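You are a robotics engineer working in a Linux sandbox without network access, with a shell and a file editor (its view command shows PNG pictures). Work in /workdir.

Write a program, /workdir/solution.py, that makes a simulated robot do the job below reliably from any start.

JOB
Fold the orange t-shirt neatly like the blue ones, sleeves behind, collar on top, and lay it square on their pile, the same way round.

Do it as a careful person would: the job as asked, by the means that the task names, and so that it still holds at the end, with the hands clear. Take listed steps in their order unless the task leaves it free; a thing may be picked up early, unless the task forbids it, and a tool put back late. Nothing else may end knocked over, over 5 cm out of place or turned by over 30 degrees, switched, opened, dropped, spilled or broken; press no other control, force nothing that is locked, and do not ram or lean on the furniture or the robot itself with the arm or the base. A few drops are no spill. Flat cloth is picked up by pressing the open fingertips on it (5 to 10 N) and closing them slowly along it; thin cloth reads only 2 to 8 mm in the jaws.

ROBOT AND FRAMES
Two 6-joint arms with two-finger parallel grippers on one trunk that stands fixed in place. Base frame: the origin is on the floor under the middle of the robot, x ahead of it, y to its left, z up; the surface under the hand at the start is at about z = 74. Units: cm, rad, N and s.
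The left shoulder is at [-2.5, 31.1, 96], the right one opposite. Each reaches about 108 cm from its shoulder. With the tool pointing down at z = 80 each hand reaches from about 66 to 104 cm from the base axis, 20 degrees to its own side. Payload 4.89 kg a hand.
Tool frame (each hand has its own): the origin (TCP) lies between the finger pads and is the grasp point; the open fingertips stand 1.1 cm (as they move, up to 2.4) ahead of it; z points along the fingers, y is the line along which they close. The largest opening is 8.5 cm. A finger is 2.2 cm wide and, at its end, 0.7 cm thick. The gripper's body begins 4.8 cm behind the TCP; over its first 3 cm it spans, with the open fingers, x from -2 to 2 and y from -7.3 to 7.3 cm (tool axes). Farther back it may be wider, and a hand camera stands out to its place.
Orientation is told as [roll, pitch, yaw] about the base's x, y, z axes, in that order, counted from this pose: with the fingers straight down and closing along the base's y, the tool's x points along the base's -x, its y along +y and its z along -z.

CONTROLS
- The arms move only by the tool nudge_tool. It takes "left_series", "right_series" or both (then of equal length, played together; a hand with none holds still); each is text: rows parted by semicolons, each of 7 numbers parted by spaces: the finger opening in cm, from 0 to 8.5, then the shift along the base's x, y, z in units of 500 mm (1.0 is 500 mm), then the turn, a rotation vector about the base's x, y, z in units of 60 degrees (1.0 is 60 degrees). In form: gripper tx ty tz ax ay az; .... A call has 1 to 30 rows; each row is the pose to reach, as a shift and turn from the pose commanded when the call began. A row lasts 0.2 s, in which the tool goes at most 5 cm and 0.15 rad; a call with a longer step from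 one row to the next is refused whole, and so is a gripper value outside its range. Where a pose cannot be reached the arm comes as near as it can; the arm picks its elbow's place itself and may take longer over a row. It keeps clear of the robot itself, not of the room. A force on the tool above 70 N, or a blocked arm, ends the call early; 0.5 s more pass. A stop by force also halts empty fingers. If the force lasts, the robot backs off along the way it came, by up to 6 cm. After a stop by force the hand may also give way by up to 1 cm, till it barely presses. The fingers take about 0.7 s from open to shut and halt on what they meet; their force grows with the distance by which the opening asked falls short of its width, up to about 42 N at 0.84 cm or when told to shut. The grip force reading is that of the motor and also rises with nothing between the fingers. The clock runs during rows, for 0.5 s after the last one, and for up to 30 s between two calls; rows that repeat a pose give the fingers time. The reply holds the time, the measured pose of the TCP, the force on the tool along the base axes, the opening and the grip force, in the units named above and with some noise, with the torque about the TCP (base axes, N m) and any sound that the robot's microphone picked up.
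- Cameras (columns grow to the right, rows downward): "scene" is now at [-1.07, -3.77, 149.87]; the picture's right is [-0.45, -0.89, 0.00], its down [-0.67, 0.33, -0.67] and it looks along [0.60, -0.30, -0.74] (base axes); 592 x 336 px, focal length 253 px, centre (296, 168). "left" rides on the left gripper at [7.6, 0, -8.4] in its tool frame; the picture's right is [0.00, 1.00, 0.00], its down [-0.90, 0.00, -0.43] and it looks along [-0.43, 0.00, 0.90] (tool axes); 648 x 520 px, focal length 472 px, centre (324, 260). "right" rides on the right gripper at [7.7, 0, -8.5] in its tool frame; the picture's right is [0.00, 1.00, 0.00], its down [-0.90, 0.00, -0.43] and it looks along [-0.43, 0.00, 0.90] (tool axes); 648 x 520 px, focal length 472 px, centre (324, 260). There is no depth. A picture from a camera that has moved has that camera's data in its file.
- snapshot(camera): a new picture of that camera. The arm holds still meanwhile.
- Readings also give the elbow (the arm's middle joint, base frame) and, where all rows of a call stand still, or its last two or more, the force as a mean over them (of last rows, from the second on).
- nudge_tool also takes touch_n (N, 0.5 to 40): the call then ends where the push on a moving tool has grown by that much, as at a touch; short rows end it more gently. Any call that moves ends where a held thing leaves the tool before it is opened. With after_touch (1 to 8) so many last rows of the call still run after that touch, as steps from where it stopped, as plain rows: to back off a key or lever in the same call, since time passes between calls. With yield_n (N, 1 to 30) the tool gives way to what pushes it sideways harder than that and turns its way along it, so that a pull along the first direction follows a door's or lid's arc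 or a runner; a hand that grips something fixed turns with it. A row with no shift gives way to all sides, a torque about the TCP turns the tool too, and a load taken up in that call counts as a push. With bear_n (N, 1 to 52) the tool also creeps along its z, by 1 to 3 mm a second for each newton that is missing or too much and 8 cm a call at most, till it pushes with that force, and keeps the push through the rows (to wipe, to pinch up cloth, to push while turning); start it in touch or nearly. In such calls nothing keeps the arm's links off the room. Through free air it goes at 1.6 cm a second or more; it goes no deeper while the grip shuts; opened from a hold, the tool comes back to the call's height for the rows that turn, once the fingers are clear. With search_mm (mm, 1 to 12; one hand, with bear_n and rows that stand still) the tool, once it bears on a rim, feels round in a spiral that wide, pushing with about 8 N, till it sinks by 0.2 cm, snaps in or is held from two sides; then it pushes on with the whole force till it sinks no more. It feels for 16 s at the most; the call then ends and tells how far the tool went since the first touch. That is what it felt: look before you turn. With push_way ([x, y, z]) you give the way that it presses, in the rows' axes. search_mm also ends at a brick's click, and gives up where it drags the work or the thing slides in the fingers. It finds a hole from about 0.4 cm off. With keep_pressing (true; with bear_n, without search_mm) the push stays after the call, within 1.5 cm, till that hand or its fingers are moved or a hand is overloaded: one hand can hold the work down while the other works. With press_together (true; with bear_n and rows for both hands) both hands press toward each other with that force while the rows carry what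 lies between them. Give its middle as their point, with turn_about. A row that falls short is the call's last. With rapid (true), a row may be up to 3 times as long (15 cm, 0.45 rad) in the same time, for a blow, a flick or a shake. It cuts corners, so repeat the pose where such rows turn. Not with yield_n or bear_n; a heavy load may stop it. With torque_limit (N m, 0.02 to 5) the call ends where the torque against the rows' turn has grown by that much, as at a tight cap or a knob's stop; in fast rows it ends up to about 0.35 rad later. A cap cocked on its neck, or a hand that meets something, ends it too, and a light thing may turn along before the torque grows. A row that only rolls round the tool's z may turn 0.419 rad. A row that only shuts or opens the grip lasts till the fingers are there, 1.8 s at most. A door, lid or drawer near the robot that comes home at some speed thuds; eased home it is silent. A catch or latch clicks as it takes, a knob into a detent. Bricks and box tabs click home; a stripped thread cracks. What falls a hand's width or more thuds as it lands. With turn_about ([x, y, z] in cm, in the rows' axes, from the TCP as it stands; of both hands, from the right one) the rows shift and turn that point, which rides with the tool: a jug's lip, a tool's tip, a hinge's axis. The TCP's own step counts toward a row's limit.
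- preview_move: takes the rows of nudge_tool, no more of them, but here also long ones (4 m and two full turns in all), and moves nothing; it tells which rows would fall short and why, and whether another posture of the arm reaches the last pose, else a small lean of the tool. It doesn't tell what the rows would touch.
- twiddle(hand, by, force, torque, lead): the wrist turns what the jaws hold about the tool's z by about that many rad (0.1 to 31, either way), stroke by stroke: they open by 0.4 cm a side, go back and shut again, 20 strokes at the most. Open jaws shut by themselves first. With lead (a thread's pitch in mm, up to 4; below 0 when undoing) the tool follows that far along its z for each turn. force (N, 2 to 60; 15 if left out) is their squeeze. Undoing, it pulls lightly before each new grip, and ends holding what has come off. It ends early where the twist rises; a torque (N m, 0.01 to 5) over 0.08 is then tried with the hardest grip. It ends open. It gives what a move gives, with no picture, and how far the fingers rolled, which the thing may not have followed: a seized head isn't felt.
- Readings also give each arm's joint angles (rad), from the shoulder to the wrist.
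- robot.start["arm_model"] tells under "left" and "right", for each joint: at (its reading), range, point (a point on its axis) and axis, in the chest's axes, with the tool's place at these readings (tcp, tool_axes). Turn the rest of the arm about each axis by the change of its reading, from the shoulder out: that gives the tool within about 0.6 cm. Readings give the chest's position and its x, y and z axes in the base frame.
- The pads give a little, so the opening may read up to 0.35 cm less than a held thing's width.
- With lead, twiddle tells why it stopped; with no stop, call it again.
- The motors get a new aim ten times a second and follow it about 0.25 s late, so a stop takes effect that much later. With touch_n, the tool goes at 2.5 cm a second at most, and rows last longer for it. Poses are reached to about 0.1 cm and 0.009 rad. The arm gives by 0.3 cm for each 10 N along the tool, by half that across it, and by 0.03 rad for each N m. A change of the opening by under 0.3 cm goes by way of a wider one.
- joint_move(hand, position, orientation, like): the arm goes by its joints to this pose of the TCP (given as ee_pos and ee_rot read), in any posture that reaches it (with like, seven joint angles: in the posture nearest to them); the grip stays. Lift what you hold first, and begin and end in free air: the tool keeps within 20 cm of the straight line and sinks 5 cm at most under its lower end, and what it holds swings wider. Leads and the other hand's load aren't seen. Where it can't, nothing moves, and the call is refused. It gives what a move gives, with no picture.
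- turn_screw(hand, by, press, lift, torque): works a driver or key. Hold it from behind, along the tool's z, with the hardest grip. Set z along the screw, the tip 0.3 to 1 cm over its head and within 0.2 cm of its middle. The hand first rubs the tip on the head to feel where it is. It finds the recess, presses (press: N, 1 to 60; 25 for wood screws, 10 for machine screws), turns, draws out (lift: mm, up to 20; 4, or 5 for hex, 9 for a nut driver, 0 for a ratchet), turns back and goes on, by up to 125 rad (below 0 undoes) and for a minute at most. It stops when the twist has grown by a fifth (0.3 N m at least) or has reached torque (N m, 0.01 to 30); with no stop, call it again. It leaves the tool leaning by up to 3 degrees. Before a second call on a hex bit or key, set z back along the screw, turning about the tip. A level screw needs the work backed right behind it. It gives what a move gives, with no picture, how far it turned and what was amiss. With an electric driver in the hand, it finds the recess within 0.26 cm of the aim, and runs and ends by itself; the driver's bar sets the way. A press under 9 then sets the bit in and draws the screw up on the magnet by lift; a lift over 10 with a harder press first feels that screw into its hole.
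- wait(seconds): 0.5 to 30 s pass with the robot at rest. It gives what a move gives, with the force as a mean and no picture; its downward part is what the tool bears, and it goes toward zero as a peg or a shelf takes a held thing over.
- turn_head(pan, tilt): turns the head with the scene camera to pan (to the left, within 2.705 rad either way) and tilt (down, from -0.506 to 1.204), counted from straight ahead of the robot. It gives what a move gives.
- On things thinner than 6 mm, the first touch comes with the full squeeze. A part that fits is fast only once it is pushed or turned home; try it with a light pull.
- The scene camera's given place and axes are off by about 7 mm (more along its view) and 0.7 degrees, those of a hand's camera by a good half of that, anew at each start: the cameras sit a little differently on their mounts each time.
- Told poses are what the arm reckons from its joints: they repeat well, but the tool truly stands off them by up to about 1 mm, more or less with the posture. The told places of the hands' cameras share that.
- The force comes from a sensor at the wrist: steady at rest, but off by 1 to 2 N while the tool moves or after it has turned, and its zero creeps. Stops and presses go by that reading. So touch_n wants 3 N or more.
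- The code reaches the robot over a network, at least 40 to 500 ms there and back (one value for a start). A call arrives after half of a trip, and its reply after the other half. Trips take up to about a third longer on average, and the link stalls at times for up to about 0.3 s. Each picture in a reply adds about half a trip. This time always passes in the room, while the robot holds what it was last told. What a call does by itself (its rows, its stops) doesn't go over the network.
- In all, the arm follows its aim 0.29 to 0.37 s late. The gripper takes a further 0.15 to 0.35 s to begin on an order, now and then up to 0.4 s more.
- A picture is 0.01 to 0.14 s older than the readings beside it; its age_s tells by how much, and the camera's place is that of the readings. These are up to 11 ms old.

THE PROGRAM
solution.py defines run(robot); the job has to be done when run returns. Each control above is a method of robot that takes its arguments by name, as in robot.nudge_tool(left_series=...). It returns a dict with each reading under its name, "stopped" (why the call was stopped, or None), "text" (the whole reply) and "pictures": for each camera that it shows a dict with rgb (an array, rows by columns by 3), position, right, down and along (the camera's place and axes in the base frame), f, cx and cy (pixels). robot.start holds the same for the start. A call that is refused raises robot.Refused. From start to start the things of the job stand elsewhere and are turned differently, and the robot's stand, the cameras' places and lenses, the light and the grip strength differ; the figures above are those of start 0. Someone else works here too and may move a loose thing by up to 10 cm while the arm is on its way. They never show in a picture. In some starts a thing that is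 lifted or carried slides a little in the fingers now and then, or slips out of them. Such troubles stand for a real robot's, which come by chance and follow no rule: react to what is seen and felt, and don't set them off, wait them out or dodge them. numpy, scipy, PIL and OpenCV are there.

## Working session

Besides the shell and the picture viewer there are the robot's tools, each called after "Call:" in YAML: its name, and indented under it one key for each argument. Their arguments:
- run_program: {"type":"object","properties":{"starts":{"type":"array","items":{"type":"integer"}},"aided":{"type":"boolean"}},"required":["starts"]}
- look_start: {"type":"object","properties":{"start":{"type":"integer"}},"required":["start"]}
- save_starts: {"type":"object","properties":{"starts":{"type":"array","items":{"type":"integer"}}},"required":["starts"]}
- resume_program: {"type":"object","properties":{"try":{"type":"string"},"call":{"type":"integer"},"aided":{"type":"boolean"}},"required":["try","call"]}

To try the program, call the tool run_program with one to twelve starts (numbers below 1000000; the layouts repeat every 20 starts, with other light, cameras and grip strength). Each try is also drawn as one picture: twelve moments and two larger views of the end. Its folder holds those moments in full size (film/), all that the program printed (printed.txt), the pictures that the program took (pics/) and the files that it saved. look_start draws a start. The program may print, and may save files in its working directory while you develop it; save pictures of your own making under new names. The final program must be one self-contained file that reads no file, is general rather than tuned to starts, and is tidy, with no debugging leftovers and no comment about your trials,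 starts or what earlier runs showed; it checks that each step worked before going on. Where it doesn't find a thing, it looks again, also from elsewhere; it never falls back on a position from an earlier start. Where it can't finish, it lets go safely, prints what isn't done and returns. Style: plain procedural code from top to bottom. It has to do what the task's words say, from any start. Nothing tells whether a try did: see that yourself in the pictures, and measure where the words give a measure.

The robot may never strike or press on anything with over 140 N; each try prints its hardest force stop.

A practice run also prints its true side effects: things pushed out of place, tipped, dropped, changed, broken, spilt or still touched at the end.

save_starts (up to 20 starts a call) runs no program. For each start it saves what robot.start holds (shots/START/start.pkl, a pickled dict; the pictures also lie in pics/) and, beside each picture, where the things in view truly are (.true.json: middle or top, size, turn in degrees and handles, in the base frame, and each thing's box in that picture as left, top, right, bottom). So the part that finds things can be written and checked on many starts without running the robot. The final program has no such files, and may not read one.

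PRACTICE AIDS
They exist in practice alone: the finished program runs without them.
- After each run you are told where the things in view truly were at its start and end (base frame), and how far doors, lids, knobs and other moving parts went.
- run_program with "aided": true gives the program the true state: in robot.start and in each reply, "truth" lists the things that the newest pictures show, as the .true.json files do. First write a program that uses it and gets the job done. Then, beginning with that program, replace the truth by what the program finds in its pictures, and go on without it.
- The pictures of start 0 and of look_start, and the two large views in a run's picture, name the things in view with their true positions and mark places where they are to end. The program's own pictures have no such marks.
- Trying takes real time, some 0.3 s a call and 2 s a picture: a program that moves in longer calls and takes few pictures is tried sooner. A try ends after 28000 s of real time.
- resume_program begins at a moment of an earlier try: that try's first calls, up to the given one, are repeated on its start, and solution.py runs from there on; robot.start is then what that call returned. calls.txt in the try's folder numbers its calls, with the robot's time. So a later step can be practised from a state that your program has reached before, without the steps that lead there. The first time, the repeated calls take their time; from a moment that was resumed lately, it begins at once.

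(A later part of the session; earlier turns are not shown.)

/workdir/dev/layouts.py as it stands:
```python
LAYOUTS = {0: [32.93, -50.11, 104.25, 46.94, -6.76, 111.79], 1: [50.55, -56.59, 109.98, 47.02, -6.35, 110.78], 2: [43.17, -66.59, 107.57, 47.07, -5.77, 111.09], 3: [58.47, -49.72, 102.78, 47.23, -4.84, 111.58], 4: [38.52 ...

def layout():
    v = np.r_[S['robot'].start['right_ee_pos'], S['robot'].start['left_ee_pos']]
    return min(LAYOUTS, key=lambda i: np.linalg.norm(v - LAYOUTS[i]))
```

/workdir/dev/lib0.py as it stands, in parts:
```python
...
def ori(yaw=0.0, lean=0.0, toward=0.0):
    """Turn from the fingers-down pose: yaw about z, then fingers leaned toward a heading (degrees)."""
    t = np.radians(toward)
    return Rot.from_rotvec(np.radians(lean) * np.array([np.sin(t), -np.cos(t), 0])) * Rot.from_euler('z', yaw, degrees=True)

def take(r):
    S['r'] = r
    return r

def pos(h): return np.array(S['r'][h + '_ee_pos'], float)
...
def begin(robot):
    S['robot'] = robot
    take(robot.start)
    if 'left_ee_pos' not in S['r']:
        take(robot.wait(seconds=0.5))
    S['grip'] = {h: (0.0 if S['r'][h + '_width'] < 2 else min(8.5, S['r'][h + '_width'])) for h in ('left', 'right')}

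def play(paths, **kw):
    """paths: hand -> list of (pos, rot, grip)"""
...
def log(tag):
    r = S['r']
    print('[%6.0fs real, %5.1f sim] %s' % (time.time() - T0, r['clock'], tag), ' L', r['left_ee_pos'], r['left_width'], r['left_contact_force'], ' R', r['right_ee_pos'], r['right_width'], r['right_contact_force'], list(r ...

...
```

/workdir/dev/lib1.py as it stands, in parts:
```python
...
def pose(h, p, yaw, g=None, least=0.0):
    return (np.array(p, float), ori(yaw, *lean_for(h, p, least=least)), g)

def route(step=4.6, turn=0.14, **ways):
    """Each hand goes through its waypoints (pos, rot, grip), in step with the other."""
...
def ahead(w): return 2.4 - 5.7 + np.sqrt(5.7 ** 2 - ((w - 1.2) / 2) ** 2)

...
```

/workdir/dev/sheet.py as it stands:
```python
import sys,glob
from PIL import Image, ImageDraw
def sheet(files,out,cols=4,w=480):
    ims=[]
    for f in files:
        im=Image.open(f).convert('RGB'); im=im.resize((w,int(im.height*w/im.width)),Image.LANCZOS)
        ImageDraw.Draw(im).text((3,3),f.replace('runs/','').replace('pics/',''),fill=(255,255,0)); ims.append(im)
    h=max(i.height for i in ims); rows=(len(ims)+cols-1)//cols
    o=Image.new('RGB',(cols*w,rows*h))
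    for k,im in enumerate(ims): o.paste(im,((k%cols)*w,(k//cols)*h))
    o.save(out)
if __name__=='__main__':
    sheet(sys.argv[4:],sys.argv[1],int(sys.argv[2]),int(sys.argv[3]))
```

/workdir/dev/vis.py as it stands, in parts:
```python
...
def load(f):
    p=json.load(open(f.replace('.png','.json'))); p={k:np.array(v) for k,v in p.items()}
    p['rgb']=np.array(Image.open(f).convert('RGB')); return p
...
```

View /workdir/pics/a.png

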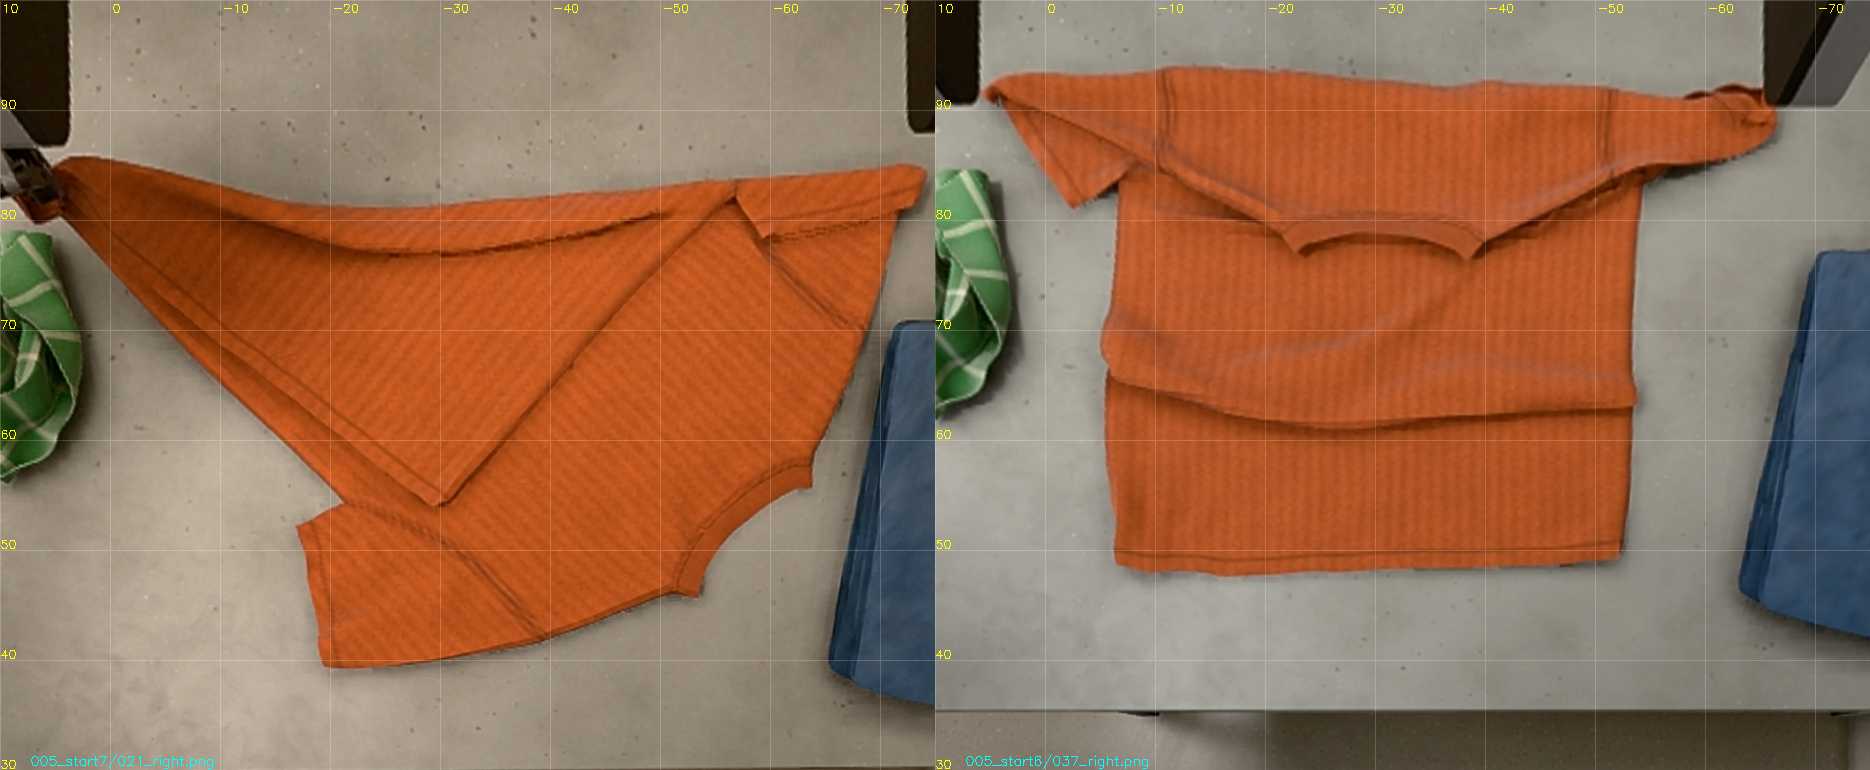

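```bash
cd /workdir/dev; cat > e4.py <<'E'

def run(robot):
    begin(robot)
    print('wall', time.time()); log('begin')
    r = ori(-75, 0, -75)
    route(left=[(np.array([60, -5, 85.]), r, 4), (np.array([40, -5, 85.]), r, 4), (np.array([40, -5, 77.]), r, 4)]); log('at')
    p = pos('left')
    play({'left': [(p - [0, 0, 0.4 * k], r, 4) for k in range(1, 6)]}, touch_n=3); log('touch')
    p = pos('left')
    play({'left': [(p + [0, 0, ahead(w) - ahead(4)] + [0, 0.25 * (4 - w), 0], r, w) for w in (3.2, 2.4, 1.6, 0.8, 0)]}); log('closed moving')
    take(robot.wait(seconds=0.5)); log('waited')
    p = pos('left')
    play({'left': [(p + [0, 0, 0.3 * k], r, 4) for k in (1, 2, 3)]}); log('opened')
    p = pos('left')
    play({'left': [(p + [0, -0.2 * k, 0], r, w) for k, w in enumerate((4, 4, 4, 3.2, 2.4, 1.6, 0.8, 0, 0))]}, bear_n=7); log('bear moving')
    p = pos('left')
    play({'left': [(p + [0, 0, 0.2 * k], r, 4) for k in (1, 2, 3)]}); log('opened')
    p = pos('left')
    play({'left': [(p, r, w) for k, w in enumerate((4, 4, 4, 0))]}, bear_n=7); log('bear one row')
    print('wall', time.time())
E
cd ..; cat dev/lib0.py dev/layouts.py dev/lib1.py dev/e4.py > solution.py
```

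```text
(no output)
```

Call:
resume_program:
  try: "006_start1"
  call: 7
  aided: true

```text
start 1: the program ran to its end; ended at 35 s after 8 calls; force stops 0; side effects: work tee is still touched; picture: runs/007_start1/film.png
truly, at the start (base frame, cm): orange t-shirt middle [49.5, -25.3, 78.4], its own corners (two of the hem, then the upper outer ends) [[40.5, -22.5, 74.4], [51.2, -23.9, 74.2], [37.2, -34.1, 75.2], [45.4, -17.1, 74.1]], the middle of its top edge [58.5, -32.5, 74.4], 12% lying open; folded blue t-shirt middle [51.0, -82.7, 76.9], turned -86.0 degrees; green rag middle [67.7, 7.6, 76.1], its own corners [[68.1, 13.7, 74.2], [59.5, 10.1, 74.2], [75.1, 9.7, 76.4], [77.9, 8.9, 74.1]], 24% lying open; folded blue t-shirt middle [52.6, -81.7, 74.9], turned -88.0 degrees
truly, at the end (base frame, cm): orange t-shirt middle [56.4, -43.7, 87.5], its own corners (two of the hem, then the upper outer ends) [[54.2, -16.7, 74.2], [54.8, -39.1, 75.7], [51.5, -53.5, 121.7], [58.6, -36.4, 74.1]], the middle of its top edge [46.9, -57.4, 87.7], 18% lying open; green rag middle [67.7, 7.6, 76.1], its own corners [[68.1, 13.7, 74.2], [59.5, 10.1, 74.2], [75.1, 9.7, 76.4], [77.9, 8.9, 74.1]], 24% lying open
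wall 1797981837.583794
[   186s real,  20.5 sim] begin  L [47.96, -0.07, 105.05] 8.51 [1.7, 1.8, 0.7]  R [51.94, -53.09, 124.05] 0.36 [-0.2, -1.3, -1.7] ['left']
[   220s real,  23.8 sim] at  L [39.98, -5.02, 76.98] 4.03 [1.8, 2.4, 1.7]  R [51.91, -53.02, 124.08] 0.36 [0.3, -2.1, -1.3] []
stopped: stopped in row 4 (left hand): the force on the tool changed by as much as was asked; the commanded pose now lies on the row's line, as far along as the tool got
[   231s real,  25.1 sim] touch  L [40.02, -5.01, 76.22] 4.03 [0.5, 0.0, 0.9]  R [51.94, -53.03, 124.06] 0.36 [-0.1, -1.6, -1.5] []
[   244s real,  26.7 sim] closed moving  L [39.99, -4.0, 76.38] 0.0 [0.5, -0.3, -0.2]  R [51.94, -53.03, 124.06] 0.36 [-0.5, -1.5, -1.4] []
[   254s real,  27.8 sim] waited  L [40.0, -4.0, 76.38] 0.0 [0.2, -0.5, -0.1]  R [51.94, -53.03, 124.06] 0.36 [-0.4, -1.3, -1.1] []
[   263s real,  29.0 sim] opened  L [39.99, -3.99, 77.26] 3.99 [-0.1, 0.3, -0.7]  R [51.95, -53.03, 124.06] 0.36 [-0.4, -1.5, -1.1] []
[   284s real,  31.5 sim] bear moving  L [40.01, -5.43, 76.39] 0.0 [-1.3, 4.9, 7.5]  R [51.93, -53.01, 124.07] 0.36 [-0.6, -1.7, -1.1] []
[   293s real,  32.7 sim] opened  L [40.01, -5.55, 76.73] 3.99 [0.2, 0.1, -0.6]  R [51.94, -53.03, 124.06] 0.36 [-0.8, -1.1, -1.1] []
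[   309s real,  34.7 sim] bear one row  L [39.98, -5.6, 76.38] 0.0 [-1.1, 0.8, 5.9]  R [51.93, -53.02, 124.07] 0.36 [-0.6, -2.2, -2.0] []
wall 1797981960.3011785
```

```bash
cd /workdir; python3 dev/sheet.py pics/a.png 2 560 $(ls runs/006_start1/pics/*_left.png | tail -1) $(ls runs/007_start1/film/* | tail -1)
```

```text
(no output)
```

View /workdir/pics/a.png

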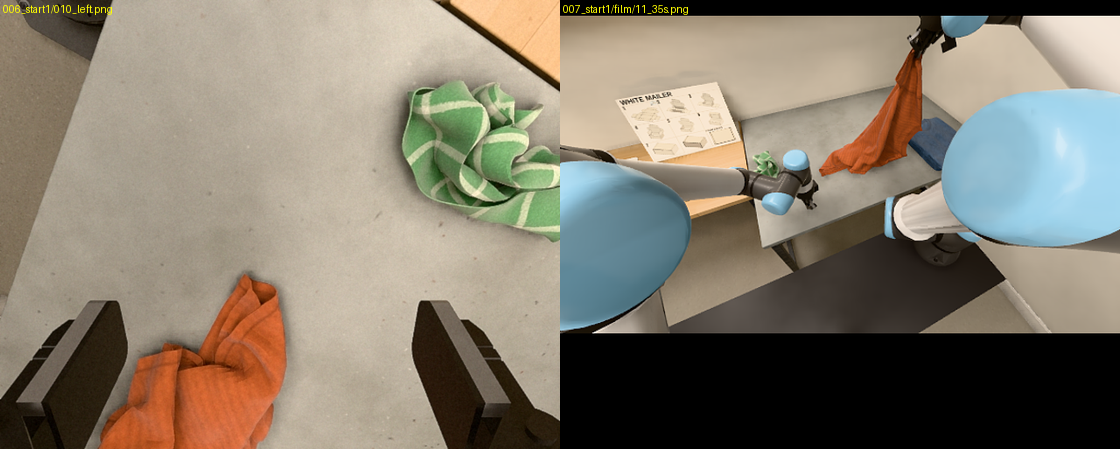

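```bash
cd /workdir/dev; cat > p0_head.py <<'E'
"""Open a crumpled orange t-shirt, fold it like the blue ones and put it on their pile.

Lengths are in cm and angles in degrees, in the robot's base frame.
"""
import cv2
import numpy as np
from scipy.optimize import least_squares
from scipy.spatial import cKDTree
from scipy.spatial.transform import Rotation

TABLE = 74.0
HANDS = ("left", "right")
SIDE = {"left": 1, "right": -1}

# Arms: wrist centre to TCP, wrist link, sideways offset, and the usable length of the two long links.
TOOL, WRIST, OFFSET, REACH = 24.2, 10.0, 13.4, 80.0
TIP = 2.4

# Half of the flat shirt's outline as (up from the hem, out from the middle), from the neck to the hem.
HALF_SHIRT = np.array([(62.8, 0), (63.3, 4.5), (65, 7.9), (63.4, 9.5), (57.5, 21), (52.5, 29.5), (46.5, 37),
                       (36.8, 28.3), (40, 23.5), (0, 23.5), (0, 0)])

# Plan views cover this part of the base frame, with so many pixels to the cm.
PLAN_FROM, PLAN_TO, PLAN_SCALE = np.array([10.0, -125.0]), np.array([125.0, 35.0]), 5

# The robot, its newest reading, and the finger openings last asked for.
now = {}


# ---------------------------------------------------------------- geometry

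def unit(v):
    return np.asarray(v, float) / np.linalg.norm(v)


def way(angle):
    return np.array([np.cos(np.radians(angle)), np.sin(np.radians(angle))])


def heading(v):
    return np.degrees(np.arctan2(v[1], v[0]))


def wrap(angle, period=360):
    return (angle + period / 2) % period - period / 2


def axes(angle):
    """Rows: the direction at this angle and the one to its left."""
    return np.array([way(angle), way(angle + 90)])


def above(xy, height):
    return np.array([xy[0], xy[1], TABLE + height])

E
cat > p2_vision.py <<'E'

# ---------------------------------------------------------------- seeing

def plan_view(picture, height=0.4):
    """The picture projected on a level plane (rows along x, columns along y), with the table made mid grey."""
    xs, ys = (np.arange(a, b, 1 / PLAN_SCALE, dtype=np.float32) for a, b in zip(PLAN_FROM, PLAN_TO))
    eye = picture["position"]
    u, v, depth = (np.add.outer((xs - eye[0]) * a[0], (ys - eye[1]) * a[1] + (TABLE + height - eye[2]) * a[2])
                   for a in (picture["right"], picture["down"], picture["along"]))
    zoom = picture["f"] / np.maximum(depth, 0.01)
    view = cv2.remap(cv2.GaussianBlur(picture["rgb"].astype(np.float32), (0, 0), 0.7),
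                     np.float32(u * zoom + picture["cx"] - 0.5), np.float32(v * zoom + picture["cy"] - 0.5),
                     cv2.INTER_LINEAR)
    some = view[::6, ::6].reshape(-1, 3)
    grey = some[(some.min(1) > 40) & (some.max(1) < 1.6 * some.min(1))]
    return view * np.float32(128 / np.median(grey, 0)) if len(grey) > 20 else view


def colour_mask(view, colour):
    r, g, b = cv2.split(view + 6)
    if colour == "orange":
        mask = (r > 1.6 * g) & (r > 1.9 * b) & (r > 40)
    elif colour == "blue":
        mask = (b > 1.4 * r) & (b > 1.15 * g) & (b > 28) & (g < 140)
    else:
        mask = (g > 1.2 * r) & (g > 1.15 * b) & (g > 35)
    return cv2.morphologyEx(np.uint8(mask), cv2.MORPH_OPEN, np.ones((3, 3)))


def outline(view, colour, least=60):
    """The border of the largest patch of a colour, as points in order; None if there is no such patch."""
    gap = 15 if colour == "green" else 3
    mask = cv2.morphologyEx(colour_mask(view, colour), cv2.MORPH_CLOSE, np.ones((gap, gap)))
    borders = cv2.findContours(mask, cv2.RETR_EXTERNAL, cv2.CHAIN_APPROX_NONE)[0]
    border = max(borders, key=cv2.contourArea, default=None)
    if border is None or cv2.contourArea(border) < least * PLAN_SCALE ** 2:
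        return None
    return border[:, 0, ::-1] / PLAN_SCALE + PLAN_FROM


def area(points):
    return cv2.contourArea(np.float32(points))


def middle(points):
    m = cv2.moments(np.float32(points))
    return np.array([m["m10"], m["m01"]]) / m["m00"]


def farthest(points, direction, band=0.4):
    reach = points @ unit(direction)
    best = points[reach.argmax()]
    return points[(reach > reach.max() - band) & (np.linalg.norm(points - best, axis=1) < 3)].mean(0)


def polyline(corners, step=0.5):
    run = np.r_[0, np.cumsum(np.linalg.norm(np.diff(corners, axis=0), axis=1))]
    at = np.arange(0, run[-1], step)
    return np.c_[np.interp(at, run, corners[:, 0]), np.interp(at, run, corners[:, 1])]


def find_collar(border, half_width=19):
    """Match the shape of neck and shoulders: the point between the collar's tips, the way it faces, the misfit."""
    top = HALF_SHIRT[:7] - [HALF_SHIRT[2, 0], 0]
    shape = polyline(np.r_[top[:0:-1] * [1, -1], top])
    shape = shape[abs(shape[:, 1]) < half_width]
    tree = cKDTree(border)
    even = polyline(np.r_[border, border[:1]][::3], 1.0)
    guesses = []
    for a, b in zip(even, np.roll(even, -17, 0)):
        centre, angle = (a + b) / 2, heading(b - a) + 90
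        if cv2.pointPolygonTest(np.float32(even), tuple(centre + 5 * way(angle)), False) > 0:
            angle += 180
        guesses.append([*centre, angle])

    def gaps(pose):
        return tree.query(shape @ axes(pose[2]) + pose[:2])[0]

    guesses.sort(key=lambda pose: np.mean(gaps(pose) ** 2))
    best = min((least_squares(gaps, pose, diff_step=1e-3, x_scale=[1, 1, 5], max_nfev=20) for pose in guesses[:4]),
               key=lambda fit: fit.cost)
    return best.x[:2], wrap(best.x[2]), np.sqrt(np.mean(best.fun ** 2))


def shows_print(view, border):
    """Whether the pale print on the shirt's chest is in sight."""
    inside = np.zeros(view.shape[:2], np.uint8)
    cv2.fillPoly(inside, [np.int32((border - PLAN_FROM)[:, ::-1] * PLAN_SCALE)], 1)
    inside = cv2.erode(inside, np.ones((15, 15))) > 0
    red, green, _ = np.median(view[inside], 0)
    pale = inside & (view[..., 1] > 1.55 * green) & (view[..., 0] > 0.9 * red)
    return pale.sum() > 5 * PLAN_SCALE ** 2


def fit_box(border, near=0.0):
    """The rectangle round a folded shirt: its middle, the heading of its length (close to near), length and width."""
    angle = near + wrap(cv2.minAreaRect(np.float32(border))[2] - near, 90)
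    for _ in range(2):
        local = border @ axes(angle).T
        low, high = local.min(0), local.max(0)
        centre, size = (low + high) / 2, high - low
        local -= centre
        flanks = [local[(abs(local[:, 0] + 1) < 0.36 * size[0]) & (s * local[:, 1] > 0)] for s in (1, -1)]
        lines = np.array([np.polyfit(*flank.T, 1) for flank in flanks])
        centre = np.array([centre[0], centre[1] + lines[:, 1].mean()]) @ axes(angle)
        angle += np.degrees(np.arctan(lines[:, 0].mean()))
    return centre, angle, size[0], lines[0, 1] - lines[1, 1]


def table_front(view):
    """The x of the table's near edge, or the nearest x in sight when the table reaches past it."""
    band = view[:, int((-60 - PLAN_FROM[1]) * PLAN_SCALE):int((-10 - PLAN_FROM[1]) * PLAN_SCALE)].mean(2)
    first = np.argmax(band.min(1) > 0) + 3
    last = int((50 - PLAN_FROM[0]) * PLAN_SCALE)
    jump = np.percentile(abs(band[first + 3:last + 3] - band[first:last]), 30, axis=1)
    edge = first + (jump.argmax() + 1.5 if jump.max() > 10 else 0)
    return PLAN_FROM[0] + edge / PLAN_SCALE

E
cat > t1.py <<'E'
import glob,time,json
from vis import load
from PIL import Image
exec(open('p0_head.py').read()+open('p2_vision.py').read())
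def px(p): return np.int32(np.round((np.array(p)-PLAN_FROM)[...,::-1]*PLAN_SCALE))
ims=[]
for i in range(12):
    fs=sorted(glob.glob(f'../runs/005_start{i}/pics/*_right.png'))[1:]
    for f in fs:
        t=time.time(); p=load(f); v=plan_view(p); o=outline(v,'orange'); c=find_collar(o); t=time.time()-t
        g=outline(v,'green'); b=outline(plan_view(p,3.3),'blue')
        print(i,f[-13:-10],'front %.1f'%table_front(v),'rag %.1f'%g[:,1].min(),'area %.0f'%area(o),np.round(c[0],1),'%.0f %.2f'%c[1:],shows_print(v,o),np.round(np.hstack(fit_box(b)),1) if i==5 else '','%.2f'%t)
        im=np.clip(v,0,255).astype('u1')
        for q in (o,g): cv2.polylines(im,[px(q)],True,(255,255,0))
        cv2.line(im,px(c[0]),px(c[0]+8*way(c[1])),(0,0,255),2)
        ims.append(im[::-1,::-1][50:530,60:660])
Image.fromarray(np.vstack([np.hstack(ims[k:k+3]) for k in (0,3)])).save('../pics/a.png')
p=load('../runs/003_start0/pics/004_right.png')
for h in (2,3,4): print(fit_box(outline(plan_view(p,h),'blue')))
E
python3 t1.py
```

```text
0 038 front 31.5 rag -4.0 area 2140 [ 60.3 -11.3] 96 1.15 False  0.19
1 021 front 30.9 rag 2.4 area 1907 [ 53.  -49.1] -144 0.37 False  0.20
1 037 front 30.9 rag 2.4 area 1704 [ 64.6 -49.3] -114 0.21 True  0.16
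2 039 front 35.1 rag -2.2 area 2115 [ 94.2 -18.9] 4 1.22 False  0.21
3 021 front 26.4 rag 2.8 area 2146 [ 45.8 -50.1] -138 0.35 False  0.23
3 036 front 26.4 rag 2.8 area 2075 [ 58.5 -52.1] -117 0.18 True  0.12
4 037 front 26.2 rag 1.6 area 800 [ 42.3 -79.7] -95 0.54 False  0.11
5 021 front 31.3 rag 6.8 area 1998 [ 52.6 -44.5] -140 0.32 False [ 53.7 -68.9 -11.3  35.5  28.1] 0.20
5 037 front 31.3 rag 7.0 area 1844 [ 65.6 -45.7] -115 0.62 True [ 53.7 -68.9 -11.3  35.5  28.1] 0.12
6 037 front 35.5 rag 3.2 area 2239 [63.8 -4. ] 94 1.12 False  0.15
7 021 front 30.1 rag 2.8 area 2175 [ 51.  -58.5] -137 0.30 False  0.11
7 037 front 30.1 rag 2.8 area 2334 [ 51.9 -50.7] -124 0.73 True  0.14
8 038 front 25.8 rag 1.6 area 738 [ 59.3 -73.7] -76 1.08 False  0.11
9 021 front 31.5 rag -12.4 area 1940 [ 53.3 -64.2] -142 0.34 False  0.12
9 037 front 31.5 rag -12.4 area 1775 [ 63.1 -65.1] -117 0.40 True  0.11
10 037 front 39.9 rag -2.8 area 2207 [ 86.3 -54.6] -6 1.27 False  0.11
11 021 front 26.4 rag -8.4 area 1828 [ 47.3 -57.1] -146 0.25 False  0.11
11 037 front 25.8 rag -8.4 area 1691 [ 61.1 -58.1] -114 0.50 True  0.11
(array([ 52.9757199 , -90.54288349]), np.float64(8.564822147571645), np.float64(35.80679870614705), np.float64(28.259030399824987))
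(array([ 52.46352278, -90.35484873]), np.float64(8.535487144484778), np.float64(35.246684158146124), np.float64(27.754161980782577))
(array([ 51.94958379, -90.17042215]), np.float64(8.573121718763089), np.float64(34.619442205749166), np.float64(27.27313313342932))
```

View /workdir/pics/a.png

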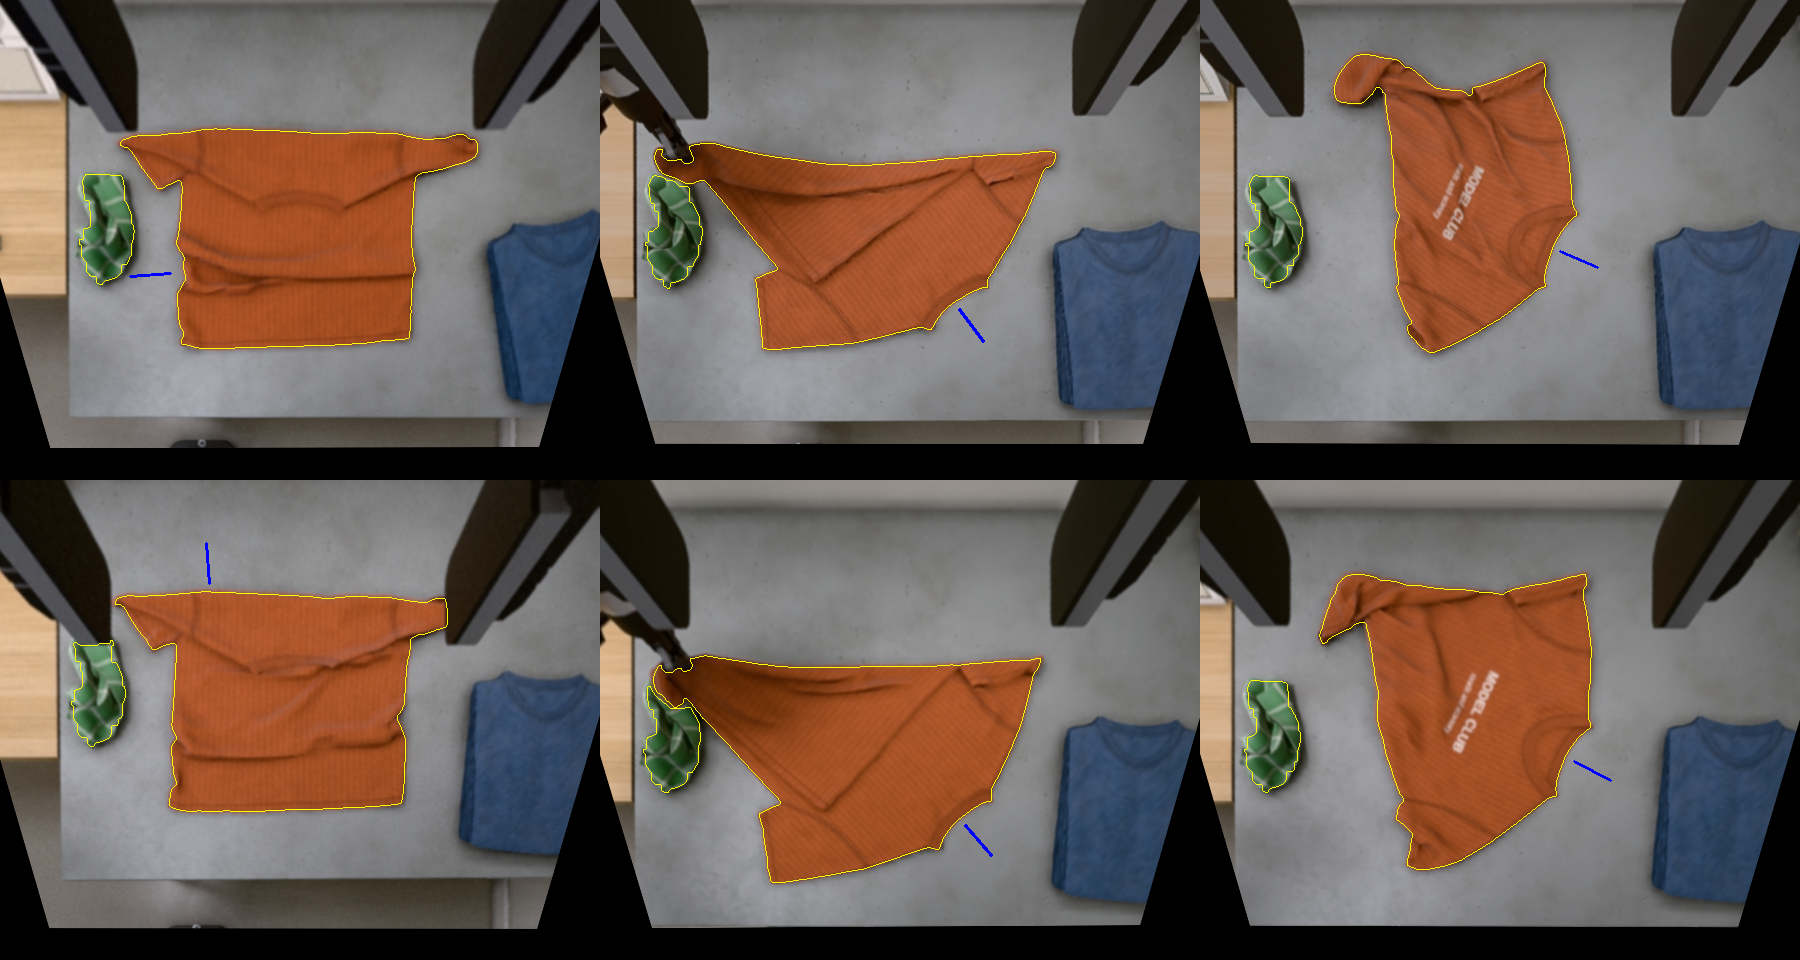

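```bash
cd /workdir; ls -la . dev; cat dev/p0_head.py; cat dev/p2_vision.py
```

```text
.:
total 40
drwxr-xr-x  7 agent agent 4096 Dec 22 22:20 .
drwxr-xr-x 22 root  root  4096 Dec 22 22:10 ..
drwxr-xr-x  2 agent agent 4096 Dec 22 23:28 dev
drwxr-xr-x  2 agent agent 4096 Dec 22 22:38 pics
drwxr-xr-x 22 agent agent 4096 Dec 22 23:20 runs
drwxr-xr-x 22 agent agent 4096 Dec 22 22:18 shots
-rw-r--r--  1 agent agent 9238 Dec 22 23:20 solution.py
drwxr-xr-x  3 agent agent 4096 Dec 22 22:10 start0

dev:
total 64
drwxr-xr-x 2 agent agent 4096 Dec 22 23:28 .
drwxr-xr-x 7 agent agent 4096 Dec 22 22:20 ..
-rw-r--r-- 1 agent agent  919 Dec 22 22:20 e1.py
-rw-r--r-- 1 agent agent  930 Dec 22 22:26 e2.py
-rw-r--r-- 1 agent agent 3121 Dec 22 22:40 e3.py
-rw-r--r-- 1 agent agent 1076 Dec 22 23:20 e4.py
-rw-r--r-- 1 agent agent 1174 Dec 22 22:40 layouts.py
-rw-r--r-- 1 agent agent 2933 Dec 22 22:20 lib0.py
-rw-r--r-- 1 agent agent 4055 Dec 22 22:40 lib1.py
-rw-r--r-- 1 agent agent 1685 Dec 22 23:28 p0_head.py
-rw-r--r-- 1 agent agent 5460 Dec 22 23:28 p2_vision.py
-rw-r--r-- 1 agent agent  610 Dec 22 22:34 sheet.py
-rw-r--r-- 1 agent agent 1128 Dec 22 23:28 t1.py
-rw-r--r-- 1 agent agent  481 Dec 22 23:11 tops.py
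-rw-r--r-- 1 agent agent 1353 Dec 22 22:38 vis.py
"""Open a crumpled orange t-shirt, fold it like the blue ones and put it on their pile.

Lengths are in cm and angles in degrees, in the robot's base frame.
"""
import cv2
import numpy as np
from scipy.optimize import least_squares
from scipy.spatial import cKDTree
from scipy.spatial.transform import Rotation

TABLE = 74.0
HANDS = ("left", "right")
SIDE = {"left": 1, "right": -1}

# Arms: wrist centre to TCP, wrist link, sideways offset, and the usable length of the two long links.
TOOL, WRIST, OFFSET, REACH = 24.2, 10.0, 13.4, 80.0
TIP = 2.4

# Half of the flat shirt's outline as (up from the hem, out from the middle), from the neck to the hem.
HALF_SHIRT = np.array([(62.8, 0), (63.3, 4.5), (65, 7.9), (63.4, 9.5), (57.5, 21), (52.5, 29.5), (46.5, 37),
                       (36.8, 28.3), (40, 23.5), (0, 23.5), (0, 0)])

# Plan views cover this part of the base frame, with so many pixels to the cm.
PLAN_FROM, PLAN_TO, PLAN_SCALE = np.array([10.0, -125.0]), np.array([125.0, 35.0]), 5

# The robot, its newest reading, and the finger openings last asked for.
now = {}


# ---------------------------------------------------------------- geometry

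def unit(v):
    return np.asarray(v, float) / np.linalg.norm(v)


def way(angle):
    return np.array([np.cos(np.radians(angle)), np.sin(np.radians(angle))])


def heading(v):
    return np.degrees(np.arctan2(v[1], v[0]))


def wrap(angle, period=360):
    return (angle + period / 2) % period - period / 2


def axes(angle):
    """Rows: the direction at this angle and the one to its left."""
    return np.array([way(angle), way(angle + 90)])


def above(xy, height):
    return np.array([xy[0], xy[1], TABLE + height])


# ---------------------------------------------------------------- seeing

def plan_view(picture, height=0.4):
    """The picture projected on a level plane (rows along x, columns along y), with the table made mid grey."""
    xs, ys = (np.arange(a, b, 1 / PLAN_SCALE, dtype=np.float32) for a, b in zip(PLAN_FROM, PLAN_TO))
    eye = picture["position"]
    u, v, depth = (np.add.outer((xs - eye[0]) * a[0], (ys - eye[1]) * a[1] + (TABLE + height - eye[2]) * a[2])
                   for a in (picture["right"], picture["down"], picture["along"]))
    zoom = picture["f"] / np.maximum(depth, 0.01)
    view = cv2.remap(cv2.GaussianBlur(picture["rgb"].astype(np.float32), (0, 0), 0.7),
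                     np.float32(u * zoom + picture["cx"] - 0.5), np.float32(v * zoom + picture["cy"] - 0.5),
                     cv2.INTER_LINEAR)
    some = view[::6, ::6].reshape(-1, 3)
    grey = some[(some.min(1) > 40) & (some.max(1) < 1.6 * some.min(1))]
    return view * np.float32(128 / np.median(grey, 0)) if len(grey) > 20 else view


def colour_mask(view, colour):
    r, g, b = cv2.split(view + 6)
    if colour == "orange":
        mask = (r > 1.6 * g) & (r > 1.9 * b) & (r > 40)
    elif colour == "blue":
        mask = (b > 1.4 * r) & (b > 1.15 * g) & (b > 28) & (g < 140)
    else:
        mask = (g > 1.2 * r) & (g > 1.15 * b) & (g > 35)
    return cv2.morphologyEx(np.uint8(mask), cv2.MORPH_OPEN, np.ones((3, 3)))


def outline(view, colour, least=60):
    """The border of the largest patch of a colour, as points in order; None if there is no such patch."""
    gap = 15 if colour == "green" else 3
    mask = cv2.morphologyEx(colour_mask(view, colour), cv2.MORPH_CLOSE, np.ones((gap, gap)))
    borders = cv2.findContours(mask, cv2.RETR_EXTERNAL, cv2.CHAIN_APPROX_NONE)[0]
    border = max(borders, key=cv2.contourArea, default=None)
    if border is None or cv2.contourArea(border) < least * PLAN_SCALE ** 2:
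        return None
    return border[:, 0, ::-1] / PLAN_SCALE + PLAN_FROM


def area(points):
    return cv2.contourArea(np.float32(points))


def middle(points):
    m = cv2.moments(np.float32(points))
    return np.array([m["m10"], m["m01"]]) / m["m00"]


def farthest(points, direction, band=0.4):
    reach = points @ unit(direction)
    best = points[reach.argmax()]
    return points[(reach > reach.max() - band) & (np.linalg.norm(points - best, axis=1) < 3)].mean(0)


def polyline(corners, step=0.5):
    run = np.r_[0, np.cumsum(np.linalg.norm(np.diff(corners, axis=0), axis=1))]
    at = np.arange(0, run[-1], step)
    return np.c_[np.interp(at, run, corners[:, 0]), np.interp(at, run, corners[:, 1])]


def find_collar(border, half_width=19):
    """Match the shape of neck and shoulders: the point between the collar's tips, the way it faces, the misfit."""
    top = HALF_SHIRT[:7] - [HALF_SHIRT[2, 0], 0]
    shape = polyline(np.r_[top[:0:-1] * [1, -1], top])
    shape = shape[abs(shape[:, 1]) < half_width]
    tree = cKDTree(border)
    even = polyline(np.r_[border, border[:1]][::3], 1.0)
    guesses = []
    for a, b in zip(even, np.roll(even, -17, 0)):
        centre, angle = (a + b) / 2, heading(b - a) + 90
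        if cv2.pointPolygonTest(np.float32(even), tuple(centre + 5 * way(angle)), False) > 0:
            angle += 180
        guesses.append([*centre, angle])

    def gaps(pose):
        return tree.query(shape @ axes(pose[2]) + pose[:2])[0]

    guesses.sort(key=lambda pose: np.mean(gaps(pose) ** 2))
    best = min((least_squares(gaps, pose, diff_step=1e-3, x_scale=[1, 1, 5], max_nfev=20) for pose in guesses[:4]),
               key=lambda fit: fit.cost)
    return best.x[:2], wrap(best.x[2]), np.sqrt(np.mean(best.fun ** 2))


def shows_print(view, border):
    """Whether the pale print on the shirt's chest is in sight."""
    inside = np.zeros(view.shape[:2], np.uint8)
    cv2.fillPoly(inside, [np.int32((border - PLAN_FROM)[:, ::-1] * PLAN_SCALE)], 1)
    inside = cv2.erode(inside, np.ones((15, 15))) > 0
    red, green, _ = np.median(view[inside], 0)
    pale = inside & (view[..., 1] > 1.55 * green) & (view[..., 0] > 0.9 * red)
    return pale.sum() > 5 * PLAN_SCALE ** 2


def fit_box(border, near=0.0):
    """The rectangle round a folded shirt: its middle, the heading of its length (close to near), length and width."""
    angle = near + wrap(cv2.minAreaRect(np.float32(border))[2] - near, 90)
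    for _ in range(2):
        local = border @ axes(angle).T
        low, high = local.min(0), local.max(0)
        centre, size = (low + high) / 2, high - low
        local -= centre
        flanks = [local[(abs(local[:, 0] + 1) < 0.36 * size[0]) & (s * local[:, 1] > 0)] for s in (1, -1)]
        lines = np.array([np.polyfit(*flank.T, 1) for flank in flanks])
        centre = np.array([centre[0], centre[1] + lines[:, 1].mean()]) @ axes(angle)
        angle += np.degrees(np.arctan(lines[:, 0].mean()))
    return centre, angle, size[0], lines[0, 1] - lines[1, 1]


def table_front(view):
    """The x of the table's near edge, or the nearest x in sight when the table reaches past it."""
    band = view[:, int((-60 - PLAN_FROM[1]) * PLAN_SCALE):int((-10 - PLAN_FROM[1]) * PLAN_SCALE)].mean(2)
    first = np.argmax(band.min(1) > 0) + 3
    last = int((50 - PLAN_FROM[0]) * PLAN_SCALE)
    jump = np.percentile(abs(band[first + 3:last + 3] - band[first:last]), 30, axis=1)
    edge = first + (jump.argmax() + 1.5 if jump.max() > 10 else 0)
    return PLAN_FROM[0] + edge / PLAN_SCALE
```

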